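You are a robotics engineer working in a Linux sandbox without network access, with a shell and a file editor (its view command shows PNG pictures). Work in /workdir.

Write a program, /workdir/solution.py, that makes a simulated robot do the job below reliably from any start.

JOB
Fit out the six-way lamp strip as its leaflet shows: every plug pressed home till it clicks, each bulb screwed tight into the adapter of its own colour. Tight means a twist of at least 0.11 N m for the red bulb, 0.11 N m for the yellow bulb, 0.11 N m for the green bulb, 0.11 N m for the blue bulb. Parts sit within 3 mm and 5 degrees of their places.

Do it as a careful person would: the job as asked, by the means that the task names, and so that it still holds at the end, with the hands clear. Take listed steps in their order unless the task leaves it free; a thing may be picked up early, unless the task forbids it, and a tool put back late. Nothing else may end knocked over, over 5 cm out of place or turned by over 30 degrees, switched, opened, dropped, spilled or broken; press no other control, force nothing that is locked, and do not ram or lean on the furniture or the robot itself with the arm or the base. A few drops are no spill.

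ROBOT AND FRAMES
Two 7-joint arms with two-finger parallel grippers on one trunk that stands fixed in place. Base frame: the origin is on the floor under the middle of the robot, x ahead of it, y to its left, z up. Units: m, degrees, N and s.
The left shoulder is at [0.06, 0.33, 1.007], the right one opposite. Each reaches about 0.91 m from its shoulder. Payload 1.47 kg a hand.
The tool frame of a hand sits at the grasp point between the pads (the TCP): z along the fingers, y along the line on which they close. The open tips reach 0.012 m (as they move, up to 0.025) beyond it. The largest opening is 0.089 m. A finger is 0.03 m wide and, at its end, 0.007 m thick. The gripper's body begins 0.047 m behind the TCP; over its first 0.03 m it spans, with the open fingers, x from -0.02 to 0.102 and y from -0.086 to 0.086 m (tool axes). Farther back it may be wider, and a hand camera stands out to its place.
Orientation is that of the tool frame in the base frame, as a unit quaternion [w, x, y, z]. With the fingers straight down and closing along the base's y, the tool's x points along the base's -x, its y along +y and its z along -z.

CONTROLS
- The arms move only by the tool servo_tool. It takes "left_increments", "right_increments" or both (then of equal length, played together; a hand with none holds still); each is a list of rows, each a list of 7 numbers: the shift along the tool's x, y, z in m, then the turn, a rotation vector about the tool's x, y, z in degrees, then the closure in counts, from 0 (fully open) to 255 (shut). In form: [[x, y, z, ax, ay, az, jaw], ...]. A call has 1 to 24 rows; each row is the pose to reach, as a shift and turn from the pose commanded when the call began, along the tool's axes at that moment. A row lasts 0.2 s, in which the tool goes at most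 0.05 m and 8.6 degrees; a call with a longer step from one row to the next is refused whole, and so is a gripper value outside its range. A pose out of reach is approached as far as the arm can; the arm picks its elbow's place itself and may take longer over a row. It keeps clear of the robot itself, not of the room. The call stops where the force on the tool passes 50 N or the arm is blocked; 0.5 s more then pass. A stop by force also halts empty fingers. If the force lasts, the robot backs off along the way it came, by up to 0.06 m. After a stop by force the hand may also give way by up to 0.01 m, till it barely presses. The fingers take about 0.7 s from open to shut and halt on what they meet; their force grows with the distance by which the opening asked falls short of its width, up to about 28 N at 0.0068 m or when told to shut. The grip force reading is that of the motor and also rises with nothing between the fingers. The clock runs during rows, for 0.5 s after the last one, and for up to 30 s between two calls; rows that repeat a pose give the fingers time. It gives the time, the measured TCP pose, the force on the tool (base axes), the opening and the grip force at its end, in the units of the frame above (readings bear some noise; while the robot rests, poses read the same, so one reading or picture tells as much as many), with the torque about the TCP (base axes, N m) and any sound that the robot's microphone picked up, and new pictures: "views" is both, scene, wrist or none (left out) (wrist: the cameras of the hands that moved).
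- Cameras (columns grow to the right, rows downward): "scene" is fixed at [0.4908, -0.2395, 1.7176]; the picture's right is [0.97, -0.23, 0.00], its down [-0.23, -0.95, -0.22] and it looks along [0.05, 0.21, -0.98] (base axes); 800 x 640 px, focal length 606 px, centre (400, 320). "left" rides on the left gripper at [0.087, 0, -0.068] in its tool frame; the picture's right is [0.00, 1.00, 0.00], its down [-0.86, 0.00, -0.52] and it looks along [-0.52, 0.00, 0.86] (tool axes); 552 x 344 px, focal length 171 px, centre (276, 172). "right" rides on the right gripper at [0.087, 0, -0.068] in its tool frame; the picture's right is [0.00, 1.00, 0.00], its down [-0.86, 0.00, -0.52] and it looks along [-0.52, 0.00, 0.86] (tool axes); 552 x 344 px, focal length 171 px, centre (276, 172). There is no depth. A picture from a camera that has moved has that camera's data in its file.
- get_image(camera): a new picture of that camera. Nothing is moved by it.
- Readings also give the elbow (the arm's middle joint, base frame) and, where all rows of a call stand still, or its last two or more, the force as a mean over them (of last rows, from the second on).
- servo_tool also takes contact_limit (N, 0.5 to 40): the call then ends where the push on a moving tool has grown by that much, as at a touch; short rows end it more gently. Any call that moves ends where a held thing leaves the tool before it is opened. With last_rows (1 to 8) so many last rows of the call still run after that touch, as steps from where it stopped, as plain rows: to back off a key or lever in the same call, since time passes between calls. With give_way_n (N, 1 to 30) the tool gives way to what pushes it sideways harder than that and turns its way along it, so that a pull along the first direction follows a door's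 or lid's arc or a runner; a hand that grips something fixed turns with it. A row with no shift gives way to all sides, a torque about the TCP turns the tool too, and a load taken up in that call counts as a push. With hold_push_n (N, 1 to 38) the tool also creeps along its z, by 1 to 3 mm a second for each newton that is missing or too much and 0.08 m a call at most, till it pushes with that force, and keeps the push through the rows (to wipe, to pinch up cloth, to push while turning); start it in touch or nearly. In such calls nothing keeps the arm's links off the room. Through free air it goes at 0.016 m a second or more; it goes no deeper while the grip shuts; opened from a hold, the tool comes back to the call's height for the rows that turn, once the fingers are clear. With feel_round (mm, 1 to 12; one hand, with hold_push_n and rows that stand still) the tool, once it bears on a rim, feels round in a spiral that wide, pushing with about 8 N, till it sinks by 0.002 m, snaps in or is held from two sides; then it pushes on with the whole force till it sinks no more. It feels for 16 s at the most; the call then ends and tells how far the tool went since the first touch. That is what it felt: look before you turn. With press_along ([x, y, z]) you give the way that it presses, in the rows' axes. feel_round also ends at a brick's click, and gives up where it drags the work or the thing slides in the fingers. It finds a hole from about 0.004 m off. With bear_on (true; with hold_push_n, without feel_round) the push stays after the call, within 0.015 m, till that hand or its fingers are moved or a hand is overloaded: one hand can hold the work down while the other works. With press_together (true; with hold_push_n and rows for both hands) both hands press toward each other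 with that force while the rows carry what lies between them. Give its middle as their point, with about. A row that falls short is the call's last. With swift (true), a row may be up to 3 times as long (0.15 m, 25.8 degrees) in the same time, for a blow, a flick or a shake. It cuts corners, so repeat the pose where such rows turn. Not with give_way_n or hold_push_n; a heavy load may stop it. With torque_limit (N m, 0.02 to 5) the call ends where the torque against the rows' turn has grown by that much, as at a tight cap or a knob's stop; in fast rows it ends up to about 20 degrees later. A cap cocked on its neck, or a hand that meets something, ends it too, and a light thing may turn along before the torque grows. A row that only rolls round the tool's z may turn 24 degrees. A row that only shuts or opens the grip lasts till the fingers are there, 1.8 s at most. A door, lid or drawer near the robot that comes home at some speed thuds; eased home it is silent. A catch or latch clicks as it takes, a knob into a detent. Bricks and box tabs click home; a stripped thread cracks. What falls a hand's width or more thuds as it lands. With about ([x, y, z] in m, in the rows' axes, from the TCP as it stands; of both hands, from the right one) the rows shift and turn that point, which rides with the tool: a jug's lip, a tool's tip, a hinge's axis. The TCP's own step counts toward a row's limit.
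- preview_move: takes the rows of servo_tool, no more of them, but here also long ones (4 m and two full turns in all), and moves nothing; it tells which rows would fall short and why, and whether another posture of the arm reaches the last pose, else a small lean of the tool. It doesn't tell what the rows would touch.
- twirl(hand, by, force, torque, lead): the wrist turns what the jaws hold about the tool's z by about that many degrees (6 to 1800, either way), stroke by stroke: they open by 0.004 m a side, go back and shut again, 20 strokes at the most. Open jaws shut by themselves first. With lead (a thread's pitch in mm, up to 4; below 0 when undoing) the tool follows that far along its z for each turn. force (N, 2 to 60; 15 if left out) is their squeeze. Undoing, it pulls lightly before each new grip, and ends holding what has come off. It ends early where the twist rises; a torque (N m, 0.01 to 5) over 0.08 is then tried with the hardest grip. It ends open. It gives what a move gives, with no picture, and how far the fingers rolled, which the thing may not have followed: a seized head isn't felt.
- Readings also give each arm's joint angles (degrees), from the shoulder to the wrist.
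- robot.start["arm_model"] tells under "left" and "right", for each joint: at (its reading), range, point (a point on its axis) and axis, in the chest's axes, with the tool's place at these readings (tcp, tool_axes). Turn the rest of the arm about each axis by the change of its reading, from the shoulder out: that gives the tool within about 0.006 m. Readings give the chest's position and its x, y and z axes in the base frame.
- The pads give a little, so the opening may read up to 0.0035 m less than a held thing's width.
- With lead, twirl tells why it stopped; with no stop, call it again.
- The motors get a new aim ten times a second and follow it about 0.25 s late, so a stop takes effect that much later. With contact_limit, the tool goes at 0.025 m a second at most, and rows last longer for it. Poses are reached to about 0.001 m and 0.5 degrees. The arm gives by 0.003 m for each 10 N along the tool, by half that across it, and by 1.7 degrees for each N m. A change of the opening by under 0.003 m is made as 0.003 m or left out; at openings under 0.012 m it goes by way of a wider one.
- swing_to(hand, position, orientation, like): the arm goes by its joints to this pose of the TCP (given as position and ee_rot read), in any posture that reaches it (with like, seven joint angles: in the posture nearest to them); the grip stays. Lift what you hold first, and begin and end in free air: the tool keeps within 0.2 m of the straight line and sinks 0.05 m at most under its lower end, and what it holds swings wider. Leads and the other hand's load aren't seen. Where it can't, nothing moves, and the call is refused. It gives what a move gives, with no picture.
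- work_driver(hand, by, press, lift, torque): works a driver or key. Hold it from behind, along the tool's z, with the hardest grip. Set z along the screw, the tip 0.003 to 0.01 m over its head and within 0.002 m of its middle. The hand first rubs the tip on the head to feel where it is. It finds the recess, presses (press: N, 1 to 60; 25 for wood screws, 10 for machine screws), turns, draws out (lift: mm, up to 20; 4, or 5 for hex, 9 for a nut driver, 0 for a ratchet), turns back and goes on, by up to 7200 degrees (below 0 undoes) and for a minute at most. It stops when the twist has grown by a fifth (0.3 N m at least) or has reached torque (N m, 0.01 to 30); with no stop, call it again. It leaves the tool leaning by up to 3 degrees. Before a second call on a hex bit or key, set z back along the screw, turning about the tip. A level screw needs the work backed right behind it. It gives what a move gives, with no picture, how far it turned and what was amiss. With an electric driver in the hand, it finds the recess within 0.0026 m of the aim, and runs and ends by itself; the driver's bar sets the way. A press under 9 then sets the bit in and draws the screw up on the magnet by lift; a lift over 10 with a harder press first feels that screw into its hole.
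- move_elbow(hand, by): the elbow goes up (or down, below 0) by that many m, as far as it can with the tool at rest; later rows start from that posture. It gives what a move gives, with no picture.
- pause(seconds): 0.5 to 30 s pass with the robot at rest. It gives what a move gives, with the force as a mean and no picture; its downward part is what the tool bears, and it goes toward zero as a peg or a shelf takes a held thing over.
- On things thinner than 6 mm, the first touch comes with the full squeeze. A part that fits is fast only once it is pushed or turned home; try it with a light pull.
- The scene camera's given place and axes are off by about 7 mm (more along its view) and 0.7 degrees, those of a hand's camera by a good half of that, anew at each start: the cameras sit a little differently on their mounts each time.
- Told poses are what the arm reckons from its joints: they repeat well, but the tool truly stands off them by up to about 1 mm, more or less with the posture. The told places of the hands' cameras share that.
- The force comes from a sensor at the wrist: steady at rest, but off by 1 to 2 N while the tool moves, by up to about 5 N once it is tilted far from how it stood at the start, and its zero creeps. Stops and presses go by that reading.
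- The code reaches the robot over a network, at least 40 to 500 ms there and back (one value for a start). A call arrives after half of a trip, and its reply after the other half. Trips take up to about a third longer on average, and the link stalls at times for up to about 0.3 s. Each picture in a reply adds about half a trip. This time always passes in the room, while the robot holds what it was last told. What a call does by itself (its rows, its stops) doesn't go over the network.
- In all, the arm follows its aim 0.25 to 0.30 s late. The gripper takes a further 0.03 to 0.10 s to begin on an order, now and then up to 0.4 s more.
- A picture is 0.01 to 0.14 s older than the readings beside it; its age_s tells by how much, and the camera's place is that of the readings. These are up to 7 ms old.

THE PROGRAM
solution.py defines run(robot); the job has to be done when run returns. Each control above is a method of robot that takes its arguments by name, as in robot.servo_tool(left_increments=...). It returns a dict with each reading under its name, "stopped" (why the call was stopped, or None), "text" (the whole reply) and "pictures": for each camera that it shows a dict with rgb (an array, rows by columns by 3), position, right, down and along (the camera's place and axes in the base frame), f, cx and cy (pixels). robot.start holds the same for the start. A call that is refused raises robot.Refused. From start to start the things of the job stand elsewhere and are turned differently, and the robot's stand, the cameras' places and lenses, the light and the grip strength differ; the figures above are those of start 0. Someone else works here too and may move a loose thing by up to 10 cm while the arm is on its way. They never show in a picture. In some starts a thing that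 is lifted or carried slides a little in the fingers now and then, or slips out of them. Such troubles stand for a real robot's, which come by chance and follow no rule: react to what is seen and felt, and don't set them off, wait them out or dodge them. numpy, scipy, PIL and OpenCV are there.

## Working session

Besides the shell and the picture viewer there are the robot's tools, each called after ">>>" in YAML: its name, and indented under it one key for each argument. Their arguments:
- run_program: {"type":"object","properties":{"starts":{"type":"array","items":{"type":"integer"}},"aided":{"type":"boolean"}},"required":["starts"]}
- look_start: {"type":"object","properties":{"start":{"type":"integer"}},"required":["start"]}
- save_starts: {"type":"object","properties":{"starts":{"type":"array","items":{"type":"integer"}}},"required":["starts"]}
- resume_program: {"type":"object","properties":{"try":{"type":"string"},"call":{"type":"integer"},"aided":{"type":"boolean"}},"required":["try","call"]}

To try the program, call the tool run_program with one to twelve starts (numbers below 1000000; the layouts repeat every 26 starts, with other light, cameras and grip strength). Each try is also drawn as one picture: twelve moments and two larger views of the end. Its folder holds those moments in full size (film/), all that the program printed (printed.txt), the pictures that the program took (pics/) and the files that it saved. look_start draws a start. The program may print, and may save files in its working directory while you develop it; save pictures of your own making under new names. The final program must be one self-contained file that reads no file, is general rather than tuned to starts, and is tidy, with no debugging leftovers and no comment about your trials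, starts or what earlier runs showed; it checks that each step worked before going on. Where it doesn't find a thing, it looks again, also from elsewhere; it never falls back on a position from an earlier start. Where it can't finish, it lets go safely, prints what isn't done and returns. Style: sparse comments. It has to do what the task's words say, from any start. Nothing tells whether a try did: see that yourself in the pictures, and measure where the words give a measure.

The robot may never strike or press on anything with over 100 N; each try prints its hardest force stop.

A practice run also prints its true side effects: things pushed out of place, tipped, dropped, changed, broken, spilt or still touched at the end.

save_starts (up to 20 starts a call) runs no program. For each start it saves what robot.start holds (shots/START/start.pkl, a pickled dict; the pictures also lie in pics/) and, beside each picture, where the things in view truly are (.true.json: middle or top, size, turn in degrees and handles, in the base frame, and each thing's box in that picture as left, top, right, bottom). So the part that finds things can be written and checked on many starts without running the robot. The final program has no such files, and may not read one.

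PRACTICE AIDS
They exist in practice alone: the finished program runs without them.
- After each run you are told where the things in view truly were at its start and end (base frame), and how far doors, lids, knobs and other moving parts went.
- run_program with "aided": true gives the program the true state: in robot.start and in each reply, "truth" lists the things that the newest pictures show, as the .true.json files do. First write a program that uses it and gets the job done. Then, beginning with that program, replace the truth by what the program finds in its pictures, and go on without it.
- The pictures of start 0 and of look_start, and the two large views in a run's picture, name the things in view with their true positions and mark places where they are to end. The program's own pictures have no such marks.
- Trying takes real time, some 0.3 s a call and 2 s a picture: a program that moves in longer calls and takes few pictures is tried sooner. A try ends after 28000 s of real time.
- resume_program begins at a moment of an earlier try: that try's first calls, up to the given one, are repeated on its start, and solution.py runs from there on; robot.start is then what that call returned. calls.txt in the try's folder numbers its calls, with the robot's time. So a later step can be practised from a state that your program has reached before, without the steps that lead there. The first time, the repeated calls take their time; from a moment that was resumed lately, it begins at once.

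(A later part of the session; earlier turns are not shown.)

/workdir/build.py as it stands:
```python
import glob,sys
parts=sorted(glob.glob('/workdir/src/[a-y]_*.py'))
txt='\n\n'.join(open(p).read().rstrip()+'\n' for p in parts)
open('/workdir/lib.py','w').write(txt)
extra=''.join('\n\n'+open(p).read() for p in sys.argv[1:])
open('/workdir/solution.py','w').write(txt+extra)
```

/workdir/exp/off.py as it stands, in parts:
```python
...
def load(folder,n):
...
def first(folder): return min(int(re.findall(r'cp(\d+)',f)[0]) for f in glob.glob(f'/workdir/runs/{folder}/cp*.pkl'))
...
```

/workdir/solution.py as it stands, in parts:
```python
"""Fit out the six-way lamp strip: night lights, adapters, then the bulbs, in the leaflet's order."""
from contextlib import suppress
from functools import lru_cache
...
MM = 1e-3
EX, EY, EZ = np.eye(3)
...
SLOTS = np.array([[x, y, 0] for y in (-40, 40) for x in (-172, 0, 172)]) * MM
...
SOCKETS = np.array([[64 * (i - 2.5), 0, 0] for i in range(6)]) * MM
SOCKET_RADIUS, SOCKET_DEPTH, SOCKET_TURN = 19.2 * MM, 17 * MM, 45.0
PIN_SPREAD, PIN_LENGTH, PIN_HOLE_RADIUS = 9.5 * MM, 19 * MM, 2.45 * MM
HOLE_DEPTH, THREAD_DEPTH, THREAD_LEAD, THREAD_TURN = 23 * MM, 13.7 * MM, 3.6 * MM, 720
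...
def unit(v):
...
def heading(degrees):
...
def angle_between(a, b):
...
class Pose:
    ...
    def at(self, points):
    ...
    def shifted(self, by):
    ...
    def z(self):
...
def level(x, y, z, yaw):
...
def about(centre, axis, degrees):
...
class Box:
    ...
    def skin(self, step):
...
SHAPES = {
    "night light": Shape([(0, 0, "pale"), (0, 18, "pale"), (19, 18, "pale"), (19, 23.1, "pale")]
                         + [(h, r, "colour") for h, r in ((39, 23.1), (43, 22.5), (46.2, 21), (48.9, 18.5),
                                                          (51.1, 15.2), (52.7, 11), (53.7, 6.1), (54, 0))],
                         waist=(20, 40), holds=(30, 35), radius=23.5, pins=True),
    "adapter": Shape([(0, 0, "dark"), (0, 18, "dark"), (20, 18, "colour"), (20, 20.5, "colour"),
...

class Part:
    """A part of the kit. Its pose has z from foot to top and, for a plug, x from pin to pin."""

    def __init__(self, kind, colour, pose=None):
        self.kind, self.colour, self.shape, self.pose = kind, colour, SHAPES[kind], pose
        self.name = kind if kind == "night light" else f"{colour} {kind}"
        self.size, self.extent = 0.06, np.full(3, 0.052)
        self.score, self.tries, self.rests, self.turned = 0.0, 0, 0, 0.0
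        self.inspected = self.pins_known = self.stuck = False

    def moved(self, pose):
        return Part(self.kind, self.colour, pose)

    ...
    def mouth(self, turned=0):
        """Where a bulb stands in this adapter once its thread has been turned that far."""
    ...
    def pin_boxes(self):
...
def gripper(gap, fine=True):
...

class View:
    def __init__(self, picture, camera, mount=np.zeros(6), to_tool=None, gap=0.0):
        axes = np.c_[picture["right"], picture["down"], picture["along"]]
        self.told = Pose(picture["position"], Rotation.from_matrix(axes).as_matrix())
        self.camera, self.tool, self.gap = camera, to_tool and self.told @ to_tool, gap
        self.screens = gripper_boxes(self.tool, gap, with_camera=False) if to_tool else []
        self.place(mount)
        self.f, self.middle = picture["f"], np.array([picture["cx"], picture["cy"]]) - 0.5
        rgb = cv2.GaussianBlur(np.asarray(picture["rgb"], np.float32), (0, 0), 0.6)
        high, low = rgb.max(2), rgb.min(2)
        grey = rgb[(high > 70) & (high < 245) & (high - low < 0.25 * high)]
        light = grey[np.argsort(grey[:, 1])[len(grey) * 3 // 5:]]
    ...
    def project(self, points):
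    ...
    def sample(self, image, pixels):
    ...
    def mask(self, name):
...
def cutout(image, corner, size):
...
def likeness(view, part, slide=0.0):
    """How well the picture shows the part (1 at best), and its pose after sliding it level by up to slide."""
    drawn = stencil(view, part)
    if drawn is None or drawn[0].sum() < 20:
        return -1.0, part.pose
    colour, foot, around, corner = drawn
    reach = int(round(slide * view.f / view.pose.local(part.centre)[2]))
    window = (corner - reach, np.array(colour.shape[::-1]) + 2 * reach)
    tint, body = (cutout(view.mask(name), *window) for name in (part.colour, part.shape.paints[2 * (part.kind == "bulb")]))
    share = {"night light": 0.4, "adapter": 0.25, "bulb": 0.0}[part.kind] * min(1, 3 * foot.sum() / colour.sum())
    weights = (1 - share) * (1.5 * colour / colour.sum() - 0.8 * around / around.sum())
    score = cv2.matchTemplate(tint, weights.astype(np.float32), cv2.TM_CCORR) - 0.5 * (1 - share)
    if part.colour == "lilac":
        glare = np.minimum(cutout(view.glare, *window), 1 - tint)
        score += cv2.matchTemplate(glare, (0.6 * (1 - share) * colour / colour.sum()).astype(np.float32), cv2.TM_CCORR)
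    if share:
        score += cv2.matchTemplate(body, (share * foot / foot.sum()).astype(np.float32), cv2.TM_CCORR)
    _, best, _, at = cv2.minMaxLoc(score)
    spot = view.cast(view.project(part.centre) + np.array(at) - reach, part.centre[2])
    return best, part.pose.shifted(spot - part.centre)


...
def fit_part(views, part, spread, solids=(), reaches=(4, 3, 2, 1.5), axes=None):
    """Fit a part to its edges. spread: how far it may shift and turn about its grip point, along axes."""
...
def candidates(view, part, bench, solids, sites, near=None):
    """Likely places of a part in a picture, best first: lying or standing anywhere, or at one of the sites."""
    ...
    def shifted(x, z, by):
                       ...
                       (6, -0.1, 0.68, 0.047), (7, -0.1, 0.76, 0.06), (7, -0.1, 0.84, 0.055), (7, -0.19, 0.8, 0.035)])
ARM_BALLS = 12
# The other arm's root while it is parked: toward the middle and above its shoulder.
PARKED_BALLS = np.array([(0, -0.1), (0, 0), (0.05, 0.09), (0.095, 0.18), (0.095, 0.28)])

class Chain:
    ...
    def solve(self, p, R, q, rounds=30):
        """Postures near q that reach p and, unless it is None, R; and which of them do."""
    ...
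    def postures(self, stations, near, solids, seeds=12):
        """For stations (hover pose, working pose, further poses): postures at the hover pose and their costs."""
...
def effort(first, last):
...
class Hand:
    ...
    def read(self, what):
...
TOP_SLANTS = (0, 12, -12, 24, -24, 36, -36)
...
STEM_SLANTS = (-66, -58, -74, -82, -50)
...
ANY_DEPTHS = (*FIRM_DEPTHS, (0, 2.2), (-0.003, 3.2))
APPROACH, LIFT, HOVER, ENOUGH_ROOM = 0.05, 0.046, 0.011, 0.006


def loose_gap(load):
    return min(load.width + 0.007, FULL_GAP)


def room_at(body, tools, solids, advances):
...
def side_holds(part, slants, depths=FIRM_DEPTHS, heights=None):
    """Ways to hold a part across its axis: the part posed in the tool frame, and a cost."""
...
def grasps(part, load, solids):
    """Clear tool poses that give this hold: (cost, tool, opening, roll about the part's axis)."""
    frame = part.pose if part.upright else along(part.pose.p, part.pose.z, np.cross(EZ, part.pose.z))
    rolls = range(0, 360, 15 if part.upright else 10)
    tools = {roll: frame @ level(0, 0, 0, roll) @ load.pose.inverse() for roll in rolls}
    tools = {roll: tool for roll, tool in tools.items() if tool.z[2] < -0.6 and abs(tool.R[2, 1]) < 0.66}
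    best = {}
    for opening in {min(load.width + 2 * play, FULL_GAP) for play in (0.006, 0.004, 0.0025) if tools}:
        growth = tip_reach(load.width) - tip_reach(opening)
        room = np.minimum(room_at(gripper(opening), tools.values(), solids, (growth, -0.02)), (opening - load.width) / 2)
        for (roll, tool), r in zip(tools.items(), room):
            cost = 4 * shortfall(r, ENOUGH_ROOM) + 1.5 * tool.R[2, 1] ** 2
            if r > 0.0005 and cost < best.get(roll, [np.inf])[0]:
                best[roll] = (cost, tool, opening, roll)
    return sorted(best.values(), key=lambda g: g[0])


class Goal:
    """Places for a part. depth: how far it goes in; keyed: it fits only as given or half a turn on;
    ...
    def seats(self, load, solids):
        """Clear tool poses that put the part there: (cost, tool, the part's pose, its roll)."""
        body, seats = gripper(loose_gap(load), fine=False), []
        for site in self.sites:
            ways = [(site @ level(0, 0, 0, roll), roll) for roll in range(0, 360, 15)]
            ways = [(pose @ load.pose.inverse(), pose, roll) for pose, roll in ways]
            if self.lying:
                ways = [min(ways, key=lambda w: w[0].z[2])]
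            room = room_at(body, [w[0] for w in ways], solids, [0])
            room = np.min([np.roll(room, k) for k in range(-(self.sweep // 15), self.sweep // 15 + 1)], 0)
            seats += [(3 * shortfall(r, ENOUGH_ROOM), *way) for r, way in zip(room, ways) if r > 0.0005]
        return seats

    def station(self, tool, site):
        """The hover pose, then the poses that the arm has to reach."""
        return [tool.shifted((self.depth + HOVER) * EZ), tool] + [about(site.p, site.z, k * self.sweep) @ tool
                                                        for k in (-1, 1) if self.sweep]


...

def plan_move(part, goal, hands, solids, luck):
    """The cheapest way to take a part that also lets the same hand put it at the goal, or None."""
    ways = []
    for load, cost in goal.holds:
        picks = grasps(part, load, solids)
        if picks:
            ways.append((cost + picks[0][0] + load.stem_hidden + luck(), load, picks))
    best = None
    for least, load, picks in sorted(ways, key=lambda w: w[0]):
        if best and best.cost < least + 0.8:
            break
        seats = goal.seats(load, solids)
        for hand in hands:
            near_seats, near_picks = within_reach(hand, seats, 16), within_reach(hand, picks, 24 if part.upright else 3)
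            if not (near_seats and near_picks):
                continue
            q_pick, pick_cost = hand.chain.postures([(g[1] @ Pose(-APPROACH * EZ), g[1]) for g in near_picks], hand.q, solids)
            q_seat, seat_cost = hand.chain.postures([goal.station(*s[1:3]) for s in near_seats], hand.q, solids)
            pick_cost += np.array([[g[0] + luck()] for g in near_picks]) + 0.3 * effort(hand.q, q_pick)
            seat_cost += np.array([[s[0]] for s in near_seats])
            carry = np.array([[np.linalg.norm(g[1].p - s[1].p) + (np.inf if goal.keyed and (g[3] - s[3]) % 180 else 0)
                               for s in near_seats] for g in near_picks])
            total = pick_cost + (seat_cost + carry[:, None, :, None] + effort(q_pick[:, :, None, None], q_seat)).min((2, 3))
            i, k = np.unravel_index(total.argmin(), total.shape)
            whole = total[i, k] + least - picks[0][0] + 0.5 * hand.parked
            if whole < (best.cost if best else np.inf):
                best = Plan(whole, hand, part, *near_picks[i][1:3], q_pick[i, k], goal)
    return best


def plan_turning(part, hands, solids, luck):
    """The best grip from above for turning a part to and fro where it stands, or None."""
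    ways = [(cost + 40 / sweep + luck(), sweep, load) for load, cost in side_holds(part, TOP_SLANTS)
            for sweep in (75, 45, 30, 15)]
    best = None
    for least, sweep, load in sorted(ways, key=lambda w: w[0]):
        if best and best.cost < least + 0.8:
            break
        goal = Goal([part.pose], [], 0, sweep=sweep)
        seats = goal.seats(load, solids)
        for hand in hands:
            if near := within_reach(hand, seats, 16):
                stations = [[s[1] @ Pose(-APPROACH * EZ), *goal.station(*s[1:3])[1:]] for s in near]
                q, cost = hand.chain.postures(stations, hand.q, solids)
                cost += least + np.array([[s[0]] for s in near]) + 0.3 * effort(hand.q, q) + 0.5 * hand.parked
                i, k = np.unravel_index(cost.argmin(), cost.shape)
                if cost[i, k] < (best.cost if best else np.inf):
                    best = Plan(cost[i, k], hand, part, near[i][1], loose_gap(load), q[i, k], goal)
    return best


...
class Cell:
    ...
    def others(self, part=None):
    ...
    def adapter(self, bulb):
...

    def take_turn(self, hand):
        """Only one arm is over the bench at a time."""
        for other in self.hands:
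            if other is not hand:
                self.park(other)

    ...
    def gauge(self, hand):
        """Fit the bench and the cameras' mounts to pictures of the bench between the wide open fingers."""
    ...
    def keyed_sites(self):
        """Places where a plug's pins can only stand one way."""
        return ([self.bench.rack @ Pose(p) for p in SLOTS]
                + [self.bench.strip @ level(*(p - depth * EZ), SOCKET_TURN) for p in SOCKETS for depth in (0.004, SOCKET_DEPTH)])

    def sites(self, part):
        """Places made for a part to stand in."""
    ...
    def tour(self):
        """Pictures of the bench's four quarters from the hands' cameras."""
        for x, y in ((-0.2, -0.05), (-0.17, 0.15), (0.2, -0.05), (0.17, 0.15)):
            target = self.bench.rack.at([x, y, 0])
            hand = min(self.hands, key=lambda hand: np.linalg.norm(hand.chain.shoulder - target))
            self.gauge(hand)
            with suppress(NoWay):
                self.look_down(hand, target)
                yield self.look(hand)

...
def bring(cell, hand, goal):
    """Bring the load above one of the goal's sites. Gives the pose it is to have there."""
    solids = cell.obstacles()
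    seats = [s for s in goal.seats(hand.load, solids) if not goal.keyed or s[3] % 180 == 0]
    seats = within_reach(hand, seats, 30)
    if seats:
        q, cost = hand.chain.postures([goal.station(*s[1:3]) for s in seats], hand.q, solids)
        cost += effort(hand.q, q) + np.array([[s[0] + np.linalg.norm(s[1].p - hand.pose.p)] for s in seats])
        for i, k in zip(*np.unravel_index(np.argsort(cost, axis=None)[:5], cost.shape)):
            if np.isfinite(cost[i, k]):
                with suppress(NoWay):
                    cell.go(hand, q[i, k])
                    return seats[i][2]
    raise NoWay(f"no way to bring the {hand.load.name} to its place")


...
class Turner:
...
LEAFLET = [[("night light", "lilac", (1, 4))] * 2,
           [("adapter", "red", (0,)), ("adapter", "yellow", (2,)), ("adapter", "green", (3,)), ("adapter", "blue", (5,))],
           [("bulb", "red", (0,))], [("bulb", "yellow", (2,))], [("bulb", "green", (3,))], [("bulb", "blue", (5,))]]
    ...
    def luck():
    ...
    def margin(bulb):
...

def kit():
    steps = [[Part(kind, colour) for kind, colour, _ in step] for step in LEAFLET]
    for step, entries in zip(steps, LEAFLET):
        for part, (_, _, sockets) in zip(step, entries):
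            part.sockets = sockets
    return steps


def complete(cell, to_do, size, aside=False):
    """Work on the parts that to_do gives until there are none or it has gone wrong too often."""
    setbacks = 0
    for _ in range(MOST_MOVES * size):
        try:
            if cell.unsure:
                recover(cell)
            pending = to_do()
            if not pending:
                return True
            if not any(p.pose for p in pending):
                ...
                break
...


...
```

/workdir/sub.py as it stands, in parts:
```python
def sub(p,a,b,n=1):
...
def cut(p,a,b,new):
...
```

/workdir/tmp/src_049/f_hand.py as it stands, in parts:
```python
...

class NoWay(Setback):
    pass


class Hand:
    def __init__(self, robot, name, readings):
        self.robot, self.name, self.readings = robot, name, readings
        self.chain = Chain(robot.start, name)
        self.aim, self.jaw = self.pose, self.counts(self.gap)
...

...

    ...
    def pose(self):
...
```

```bash
cd /workdir && cp solution.py tmp/before_tidy.py && awk 'length>120{print FILENAME":"FNR":"$0; getline; print "      >"$0}' src/*.py; python3 - <<'E'
import ast,re,collections
src=open('solution.py').read(); t=ast.parse(src)
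names=collections.Counter(re.findall(r'[A-Za-z_]\w*',src))
defs=set()
for n in ast.walk(t):
    if isinstance(n,(ast.FunctionDef,ast.ClassDef)): defs.add(n.name)
    if isinstance(n,ast.Name) and isinstance(n.ctx,ast.Store): defs.add(n.id)
    if isinstance(n,ast.Attribute) and isinstance(n.ctx,ast.Store): defs.add(n.attr)
    if isinstance(n,ast.arg): defs.add(n.arg)
print('once:',[d for d in defs if names[d]<2])
loads={n.attr for n in ast.walk(t) if isinstance(n,ast.Attribute) and isinstance(n.ctx,ast.Load)}
print('attr never read:',{n.attr for n in ast.walk(t) if isinstance(n,ast.Attribute) and isinstance(n.ctx,ast.Store)}-loads)
for f in ast.walk(t):
    if isinstance(f,ast.FunctionDef):
        used={n.id for n in ast.walk(f) if isinstance(n,ast.Name) and isinstance(n.ctx,ast.Load)}
        st={n.id for n in ast.walk(f) if isinstance(n,ast.Name) and isinstance(n.ctx,ast.Store)}|{a.arg for a in f.args.args}
        if st-used-{'_','self'}: print(f.name,st-used-{'_','self'})
E
```

```text
src/b_solids.py:100:                  + arc(53.5, 22.2, 22.2, -42, 90, 13, "colour"), waist=(52, 55), holds=(53.5,), radius=22.5, pins=False),
      >}
src/b_solids.py:159:        return [Box(self.pose, np.array([-0.0105, -0.0105, -PIN_LENGTH]), np.array([0.0105, 0.0105, 0]))] * self.shape.pins
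      >
src/b_solids.py:205:            skins += [load.pose.at(load.shape.points[::2, ::6].reshape(-1, 3)), *(p.skin(0.02) for p in load.pin_boxes())]
      >        self.points = np.concatenate(skins)
src/b_solids.py:236:        spans = [((-700, -500, -300), (900, 600, 0)), ((-226, 134, 0), (226, 226, 6.5)), ((-900, 410, 0), (900, 700, 900)),
      >                 ((297, -18, 0), (363, 192, 26)), ((317, 2, 0), (343, 87, 139)), ((300, 115, 0), (360, 175, 94)),
src/c_vision.py:178:    dim, bright = (view.sample(light, view.project(centres[:, :, None] + (radius + by) * ring)) for by in (-0.004, 0.004))
      >    return np.clip(bright - dim, -40, 40).mean((1, 2))
src/d_parts.py:41:    tint, body = (cutout(view.mask(name), *window) for name in (part.colour, part.shape.paints[2 * (part.kind == "bulb")]))
      >    share = {"night light": 0.4, "adapter": 0.25, "bulb": 0.0}[part.kind] * min(1, 3 * foot.sum() / colour.sum())
src/d_parts.py:194:        found = fit_part([view], guess, [0.003, 0.0003, 0.003, wobble, swivel, wobble], (), (8, 6, 4, 3, 2, 1.5), tool.R)
      >        # A bulb's globe matches at any swivel, so there it is the number of matched edges that tells.
src/d_parts.py:231:        light = view.sample(view.rgb, view.project(points[:, None] + np.arange(-4, 4.1)[:, None] * MM * across[:, None]))
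      >        light = light.min(2)
src/e_arm.py:61:            step = (J @ np.linalg.solve(J.transpose(0, 2, 1) @ J + 0.002 * np.eye(J.shape[2]), error[..., None]))[..., 0]
      >            q = np.clip(q + step / np.maximum(1, np.abs(step).max(1, keepdims=True) / 0.5),
src/e_arm.py:86:        q = self.random.uniform([-0.5, -0.2, -0.7, 1, -2.6, -1, -2.7], [0.5, 0.8, 0.7, 2.2, 2.6, 1.8, 2.7], (len(out), 7))
      >        q[:, 0] += np.arctan2(out[:, 1], out[:, 0]) * np.sign(self.axes[0, 2])
src/e_arm.py:117:        bow = np.linspace(*np.linalg.norm(out, axis=1), count)[:, None] * heading(np.linspace(*map(bearing, out), count))
      >        for rise, bend in product(least_rise + np.array([0, 0.03, 0.06, 0.1, 0.16, 0.24, 0.32]), (0.3, 1, -0.4)):
src/g_plan.py:52:        room = np.minimum(room_at(gripper(opening), tools.values(), solids, (growth, -0.02)), (opening - load.width) / 2)
      >        for (roll, tool), r in zip(tools.items(), room):
src/g_plan.py:90:    ranked = sorted((o[0] + 12 * max(span - 0.62, 0.36 - span, 0) + 0.3 * o[1].z[:2] @ unit(hand.chain.shoulder - o[1].p)[:2], k)
      >                    for k, (o, span) in enumerate(zip(options, spans)) if 0.2 < span < 0.725)
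src/g_plan.py:117:            q_pick, pick_cost = hand.chain.postures([(g[1] @ Pose(-APPROACH * EZ), g[1]) for g in near_picks], hand.q, solids)
      >            q_seat, seat_cost = hand.chain.postures([goal.station(*s[1:3]) for s in near_seats], hand.q, solids)
src/g_plan.py:123:            total = pick_cost + (seat_cost + carry[:, None, :, None] + effort(q_pick[:, :, None, None], q_seat)).min((2, 3))
      >            i, k = np.unravel_index(total.argmin(), total.shape)
src/h_cell.py:90:        poses = [along(spot, target - spot) @ level(0, 0, 0, roll) @ held for spot in spots for roll in range(0, 360, 30)]
      >        room = Body(hand.gap).room([p.p for p in poses], [p.R for p in poses], self.obstacles(), 0.02)
src/h_cell.py:136:                    self.gauge(min(self.hands, key=lambda hand: np.linalg.norm(hand.chain.shoulder - self.bench.rack.p)))
      >                    break
src/h_cell.py:168:        self.bench, self.mounts = fit_bench(self.gauge_views, bench, mounts, self.others(), reaches=(6, 4, 3, 2, 1.5, 1.5))
      >        self.views = views
src/h_cell.py:174:                + [self.bench.strip @ level(*(p - depth * EZ), SOCKET_TURN) for p in SOCKETS for depth in (0.004, SOCKET_DEPTH)])
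      >
src/h_cell.py:189:                options[part.name] = [c for v in views for c in candidates(v, part, self.bench, settled, self.sites(part), near)]
      >            options[part.name] += [part] * bool(part.pose)
src/h_cell.py:263:            ways = [EZ + 0.35 * sign * side + 0.35 * part.shape.pins * footward + lean * inward for lean in (0, 0.3, 0.6)]
      >            spots = [target + (far + 0.03 * part.upright) * unit(way) for way in ways for far in (0.14, 0.18)]
src/i_handling.py:16:    return Goal([cell.adapter(part).mouth()], side_holds(part, TOP_SLANTS if part.upright else STEM_SLANTS), THREAD_DEPTH)
      >
src/i_handling.py:143:        if angle_between(before.pose.z, hand.load.pose.z) < 8 and np.linalg.norm(before.centre - hand.load.centre) < 0.007:
      >            return pose, drift
src/j_job.py:5:           [("adapter", "red", (0,)), ("adapter", "yellow", (2,)), ("adapter", "green", (3,)), ("adapter", "blue", (5,))],
      >           [("bulb", "red", (0,))], [("bulb", "yellow", (2,))], [("bulb", "green", (3,))], [("bulb", "blue", (5,))]]
src/j_job.py:12:    return (part.kind == "bulb" and part.upright and part.turned < 1.5 * THREAD_TURN and cell.adapter(part) in cell.fitted
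      >            and np.linalg.norm(part.pose.p - cell.adapter(part).mouth(THREAD_TURN / 2).p) < 0.011)
src/j_job.py:103:    return sorted((p for p in cell.others() if p.kind == "bulb" and not p.upright and margin(p) < 0.005), key=margin)[:1]
      >
once: ['run', '__matmul__']
attr never read: set()
```

```bash
cd /workdir && export PYTHONPATH=$PYTHONPATH:exp OMP_NUM_THREADS=1; cat seq.sh; (timeout 500 ./seq.sh 3 19 > tmp/seq_before.txt 2>&1); cp -r src tmp/src_pre_tidy; python3 - <<'E'
from sub import *
a,b,c,d,e,g,h,i,j=['src/'+n+'.py' for n in 'a_geom b_solids c_vision d_parts e_arm g_plan h_cell i_handling j_job'.split()]
sub(a,'from contextlib','from collections import namedtuple\nfrom contextlib')
sub(b,'13, "colour"), waist=(52, 55)','13, "colour"),\n                  waist=(52, 55)')
sub(b,'''        return [Box(self.pose, np.array([-0.0105, -0.0105, -PIN_LENGTH]), np.array([0.0105, 0.0105, 0]))] * self.shape.pins''',
'''        corner = np.array([0.0105, 0.0105, 0])
        return [Box(self.pose, -corner - PIN_LENGTH * EZ, corner)] if self.shape.pins else []''')
sub(b,'''            skins += [load.pose.at(load.shape.points[::2, ::6].reshape(-1, 3)), *(p.skin(0.02) for p in load.pin_boxes())]''',
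'''            skins.append(load.pose.at(load.shape.points[::2, ::6].reshape(-1, 3)))
            skins += [box.skin(0.02) for box in load.pin_boxes()]''')
sub(b,'''((-226, 134, 0), (226, 226, 6.5)), ((-900, 410, 0), (900, 700, 900)),
                 ((297, -18, 0), (363, 192, 26)), ((317, 2, 0), (343, 87, 139)), ((300, 115, 0), (360, 175, 94)),
                 ((398''','''((-226, 134, 0), (226, 226, 6.5)),
                 ((-900, 410, 0), (900, 700, 900)), ((297, -18, 0), (363, 192, 26)), ((317, 2, 0), (343, 87, 139)),
                 ((300, 115, 0), (360, 175, 94)), ((398''')
sub(b,'''class Part:
    """A part of the kit. Its pose has z from foot to top and, for a plug, x from pin to pin."""

    def __init__(self, kind, colour, pose=None):
        self.kind, self.colour, self.shape, self.pose = kind, colour, SHAPES[kind], pose''','''class Part:
    """A part of the kit. Its pose has z from foot to top and, for a plug, x from pin to pin."""

    def __init__(self, kind, colour, pose=None, sockets=()):
        self.kind, self.colour, self.shape, self.pose, self.sockets = kind, colour, SHAPES[kind], pose, sockets''')
sub(c,'''centres[:, :, None] + (radius + by) * ring)) for by in (-0.004, 0.004))''','''centres[:, :, None] + (radius + by) * ring))
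                   for by in (-0.004, 0.004))''')
sub(c,'''class View:
''','''class View:
    """A picture with its camera's pose."""

''')
sub(d,'''    tint, body = (cutout(view.mask(name), *window) for name in (part.colour, part.shape.paints[2 * (part.kind == "bulb")]))''',
'''    foot_paint = "dark" if part.kind == "adapter" else "pale"
    tint, body = (cutout(view.mask(name), *window) for name in (part.colour, foot_paint))''')
sub(d,'''        found = fit_part([view], guess, [0.003, 0.0003, 0.003, wobble, swivel, wobble], (), (8, 6, 4, 3, 2, 1.5), tool.R)''',
'''        spread = [0.003, 0.0003, 0.003, wobble, swivel, wobble]
        found = fit_part([view], guess, spread, (), (8, 6, 4, 3, 2, 1.5), tool.R)''')
sub(d,'''        light = view.sample(view.rgb, view.project(points[:, None] + np.arange(-4, 4.1)[:, None] * MM * across[:, None]))
        light = light.min(2)''','''        lines = points[:, None] + np.arange(-4, 4.1)[:, None] * MM * across[:, None]
        light = view.sample(view.rgb, view.project(lines)).min(2)''')
sub(e,'''            step = (J @ np.linalg.solve(J.transpose(0, 2, 1) @ J + 0.002 * np.eye(J.shape[2]), error[..., None]))[..., 0]''',
'''            damped = J.transpose(0, 2, 1) @ J + 0.002 * np.eye(J.shape[2])
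            step = (J @ np.linalg.solve(damped, error[..., None]))[..., 0]''')
sub(e,'''        q = self.random.uniform([-0.5, -0.2, -0.7, 1, -2.6, -1, -2.7], [0.5, 0.8, 0.7, 2.2, 2.6, 1.8, 2.7], (len(out), 7))''',
'''        q = self.random.uniform(*USUAL_ANGLES, (len(out), 7))''')
sub(e,'''ARM_BALLS = 12
''','''ARM_BALLS = 12
USUAL_ANGLES = ([-0.5, -0.2, -0.7, 1, -2.6, -1, -2.7], [0.5, 0.8, 0.7, 2.2, 2.6, 1.8, 2.7])
''')
sub(e,'''        bow = np.linspace(*np.linalg.norm(out, axis=1), count)[:, None] * heading(np.linspace(*map(bearing, out), count))''',
'''        radii = np.linspace(*np.linalg.norm(out, axis=1), count)
        bow = radii[:, None] * heading(np.linspace(*map(bearing, out), count))''')
# planning
sub(g,'''APPROACH, LIFT, HOVER, ENOUGH_ROOM = 0.05, 0.046, 0.011, 0.006
''','''APPROACH, LIFT, HOVER, ENOUGH_ROOM = 0.05, 0.046, 0.011, 0.006

# A roll is a turn about the part's own axis.
Grasp = namedtuple("Grasp", "cost tool opening roll")
Seat = namedtuple("Seat", "cost tool pose roll")
Plan = namedtuple("Plan", "cost hand part tool opening posture goal")
''')
sub(g,'''"""Clear tool poses that give this hold: (cost, tool, opening, roll about the part's axis)."""''','''"""Clear grasps that give this hold, best first."""''')
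sub(g,'''        room = np.minimum(room_at(gripper(opening), tools.values(), solids, (growth, -0.02)), (opening - load.width) / 2)
        for (roll, tool), r in zip(tools.items(), room):''','''        room = room_at(gripper(opening), tools.values(), solids, (growth, -0.02))
        for (roll, tool), r in zip(tools.items(), np.minimum(room, (opening - load.width) / 2)):''')
sub(g,'''            if r > 0.0005 and cost < best.get(roll, [np.inf])[0]:
                best[roll] = (cost, tool, opening, roll)
    return sorted(best.values(), key=lambda g: g[0])''','''            if r > 0.0005 and (roll not in best or cost < best[roll].cost):
                best[roll] = Grasp(cost, tool, opening, roll)
    return sorted(best.values(), key=lambda g: g.cost)''')
sub(g,'''"""Clear tool poses that put the part there: (cost, tool, the part's pose, its roll)."""''','''"""Clear tool poses that put the part there."""''')
sub(g,'seats += [(3 * shortfall','seats += [Seat(3 * shortfall')
cut(g,'    def station(self, tool, site):','def plan_move','''    def station(self, seat):
        """The hover pose, then the poses that the arm has to reach."""
        turned = [about(seat.pose.p, seat.pose.z, k * self.sweep) @ seat.tool for k in (-1, 1) if self.sweep]
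        return [seat.tool.shifted((self.depth + HOVER) * EZ), seat.tool, *turned]


def within_reach(hand, options, count):
    """The best few grasps or seats, judged also by how far out the wrist is."""
    shoulder, ranked = hand.chain.shoulder, []
    for k, option in enumerate(options):
        span = np.linalg.norm(option.tool.at(-0.247 * EZ) - shoulder)
        lean = option.tool.z[:2] @ unit(shoulder - option.tool.p)[:2]
        if 0.2 < span < 0.725:
            ranked.append((option.cost + 12 * max(span - 0.62, 0.36 - span, 0) + 0.3 * lean, k))
    return [options[k] for _, k in sorted(ranked)[:count]]


''')
cut(g,'            q_pick, pick_cost = hand','    return best\n','''            stations = [(g.tool @ Pose(-APPROACH * EZ), g.tool) for g in near_picks]
            q_pick, pick_cost = hand.chain.postures(stations, hand.q, solids)
            q_seat, seat_cost = hand.chain.postures([goal.station(s) for s in near_seats], hand.q, solids)
            pick_cost += np.array([[g.cost + luck()] for g in near_picks]) + 0.3 * effort(hand.q, q_pick)
            seat_cost += np.array([[s.cost] for s in near_seats])
            way = np.array([[np.inf if goal.keyed and (g.roll - s.roll) % 180 else np.linalg.norm(g.tool.p - s.tool.p)
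                             for s in near_seats] for g in near_picks])
            onward = seat_cost + way[:, None, :, None] + effort(q_pick[:, :, None, None], q_seat)
            total = pick_cost + onward.min((2, 3))
            i, k = np.unravel_index(total.argmin(), total.shape)
            whole = total[i, k] + least - picks[0].cost + 0.5 * hand.parked
            if whole < (best.cost if best else np.inf):
                best = Plan(whole, hand, part, near_picks[i].tool, near_picks[i].opening, q_pick[i, k], goal)
''')
sub(g,'cost + picks[0][0] + load','cost + picks[0].cost + load')
sub(g,'[[s[1] @ Pose(-APPROACH * EZ), *goal.station(*s[1:3])[1:]] for s in near]','[[s.tool @ Pose(-APPROACH * EZ), *goal.station(s)[1:]] for s in near]')
sub(g,'np.array([[s[0]] for s in near])','np.array([[s.cost] for s in near])')
sub(g,'near[i][1], loose_gap','near[i].tool, loose_gap')
sub(i,'not goal.keyed or s[3] % 180 == 0','not goal.keyed or s.roll % 180 == 0')
sub(i,'[goal.station(*s[1:3]) for s in seats]','[goal.station(s) for s in seats]')
sub(i,'[[s[0] + np.linalg.norm(s[1].p - hand.pose.p)] for s in seats]','[[s.cost + np.linalg.norm(s.tool.p - hand.pose.p)] for s in seats]')
sub(i,'return seats[i][2]','return seats[i].pose')
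sub(i,'''    return Goal([cell.adapter(part).mouth()], side_holds(part, TOP_SLANTS if part.upright else STEM_SLANTS), THREAD_DEPTH)''',
'''    holds = side_holds(part, TOP_SLANTS if part.upright else STEM_SLANTS)
    return Goal([cell.adapter(part).mouth()], holds, THREAD_DEPTH)''')
sub(i,'''        if angle_between(before.pose.z, hand.load.pose.z) < 8 and np.linalg.norm(before.centre - hand.load.centre) < 0.007:''',
'''        slide = np.linalg.norm(before.centre - hand.load.centre)
        if angle_between(before.pose.z, hand.load.pose.z) < 8 and slide < 0.007:''')
# cell
sub(h,'''@ held for spot in spots for roll in range(0, 360, 30)]''','''@ held
                 for spot in spots for roll in range(0, 360, 30)]''')
sub(h,'''self.gauge(min(self.hands, key=lambda hand: np.linalg.norm(hand.chain.shoulder - self.bench.rack.p)))''','self.gauge(self.nearest_hand(self.bench.rack.p))')
sub(h,'''hand = min(self.hands, key=lambda hand: np.linalg.norm(hand.chain.shoulder - target))''','hand = self.nearest_hand(target)')
sub(h,'''    def take_turn(self, hand):''','''    def nearest_hand(self, spot):
        return min(self.hands, key=lambda hand: np.linalg.norm(hand.chain.shoulder - spot))

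    def take_turn(self, hand):''')
sub(h,'self.others(), reaches=(6, 4, 3, 2, 1.5, 1.5))','self.others(), (6, 4, 3, 2, 1.5, 1.5))')
sub(h,'''        return ([self.bench.rack @ Pose(p) for p in SLOTS]
                + [self.bench.strip @ level(*(p - depth * EZ), SOCKET_TURN) for p in SOCKETS for depth in (0.004, SOCKET_DEPTH)])''',
'''        sockets = [level(*(p - depth * EZ), SOCKET_TURN) for p in SOCKETS for depth in (0.004, SOCKET_DEPTH)]
        return [self.bench.rack @ Pose(p) for p in SLOTS] + [self.bench.strip @ socket for socket in sockets]''')
sub(h,'''[c for v in views for c in candidates(v, part, self.bench, settled, self.sites(part), near)]''','''[c for v in views
                                      for c in candidates(v, part, self.bench, settled, self.sites(part), near)]''')
sub(h,'''            ways = [EZ + 0.35 * sign * side + 0.35 * part.shape.pins * footward + lean * inward for lean in (0, 0.3, 0.6)]''',
'''            ways = [EZ + 0.35 * (sign * side + part.shape.pins * footward) + lean * inward for lean in (0, 0.3, 0.6)]''')
# job
sub(j,'''(2,)), ("adapter", "green", (3,)), ("adapter", "blue", (5,))],''','''(2,)),
            ("adapter", "green", (3,)), ("adapter", "blue", (5,))],''')
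sub(j,'''    return (part.kind == "bulb" and part.upright and part.turned < 1.5 * THREAD_TURN and cell.adapter(part) in cell.fitted
            and np''','''    return (part.kind == "bulb" and part.upright and cell.adapter(part) in cell.fitted
            and part.turned < 1.5 * THREAD_TURN
            and np''')
sub(j,'''    return sorted((p for p in cell.others() if p.kind == "bulb" and not p.upright and margin(p) < 0.005), key=margin)[:1]''',
'''    bulbs = [p for p in cell.others() if p.kind == "bulb" and not p.upright and margin(p) < 0.005]
    return sorted(bulbs, key=margin)[:1]''')
cut(j,'def kit():','def complete','''def kit():
    return [[Part(kind, colour, sockets=sockets) for kind, colour, sockets in step] for step in LEAFLET]


''')
sub('src/f_hand.py','''class NoWay(Setback):
    pass''','''class NoWay(Setback):
    """The arm cannot get there."""''')
sub('src/f_hand.py','''class Hand:
''','''class Hand:
    """One arm's controls. part: what it holds; load: that part posed in the tool frame."""

''')
E
python3 build.py; awk 'length>120{print FILENAME":"FNR": "length}' solution.py; (timeout 500 ./seq.sh 3 19 > tmp/seq_after.txt 2>&1); wc -l tmp/seq_*.txt; diff tmp/seq_before.txt tmp/seq_after.txt | cut -c1-400 | head -20; head -c 900 tmp/seq_after.txt
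```

```text
#!/bin/bash
export PYTHONPATH=$PYTHONPATH:exp OMP_NUM_THREADS=1 OPENBLAS_NUM_THREADS=1
A=(); B=(); i=0; for k in "$@"; do if (( i++ % 2 )); then B+=($k); else A+=($k); fi; done
python3 exp/t21.py "${A[@]}" > tmp/f1.txt 2>&1 & python3 exp/t21.py "${B[@]}" > tmp/f2.txt 2>&1; wait
cat tmp/f1.txt tmp/f2.txt | grep -E "s$|Error|File" | sort -n | sed -E 's/ [a-z]+:(P|S[0-9]+)[lr][0-2]//g; s/ [a-z]+:U[lr][0-3]//g'
  2 tmp/seq_after.txt
  2 tmp/seq_before.txt
  4 total
1,2c1,2
< 3 bb:U*r3 ra:Ul4 ba:LEl2 rb:Ur4 yb:Ul4 46s
< 19 yb:U*l3 nl:LEr2 nl:LEl2 nl:Ld10r0 nl:Ur6 ya:Ld7r2 ya:Ur4 ga:LEl2 ga:Ur4 ra:LEl3 ra:Ur4 rb:Ur4 72s
---
> 3 bb:U*r3 ra:Ul4 ba:LEl2 rb:Ur4 yb:Ul4 52s
> 19 yb:U*l3 nl:LEr2 nl:LEl2 nl:Ld10r0 nl:Ur6 ya:Ld7r2 ya:Ur4 ga:LEl2 ga:Ur4 ra:LEl3 ra:Ur4 rb:Ur4 79s
3 bb:U*r3 ra:Ul4 ba:LEl2 rb:Ur4 yb:Ul4 52s
19 yb:U*l3 nl:LEr2 nl:LEl2 nl:Ld10r0 nl:Ur6 ya:Ld7r2 ya:Ur4 ga:LEl2 ga:Ur4 ra:LEl3 ra:Ur4 rb:Ur4 79s
```

```bash
cd /workdir && python3 build.py && cp solution.py tmp/final_v1.py && tail -22 solution.py
```

```text
def work(cell, steps):
    for ill_placed in (at_the_brink, snagged, boxed_in):
        complete(cell, lambda: ill_placed(cell), 1, aside=True)
    return all(complete(cell, lambda: [p for p in step if p not in cell.fitted], len(step)) for step in steps)


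def run(robot):
    steps = kit()
    cell = Cell(robot, sum(steps, []))
    try:
        cell.set_up()
        work(cell, steps)
    except Setback as setback:
        print(setback)
    for hand in cell.hands:
        with suppress(Setback):
            unload(cell, hand)
            cell.park(hand)
    left = [p.name for p in cell.loose()]
    print("Not done: " + ", ".join(left) if left else "The lamp strip is fitted out.")
```

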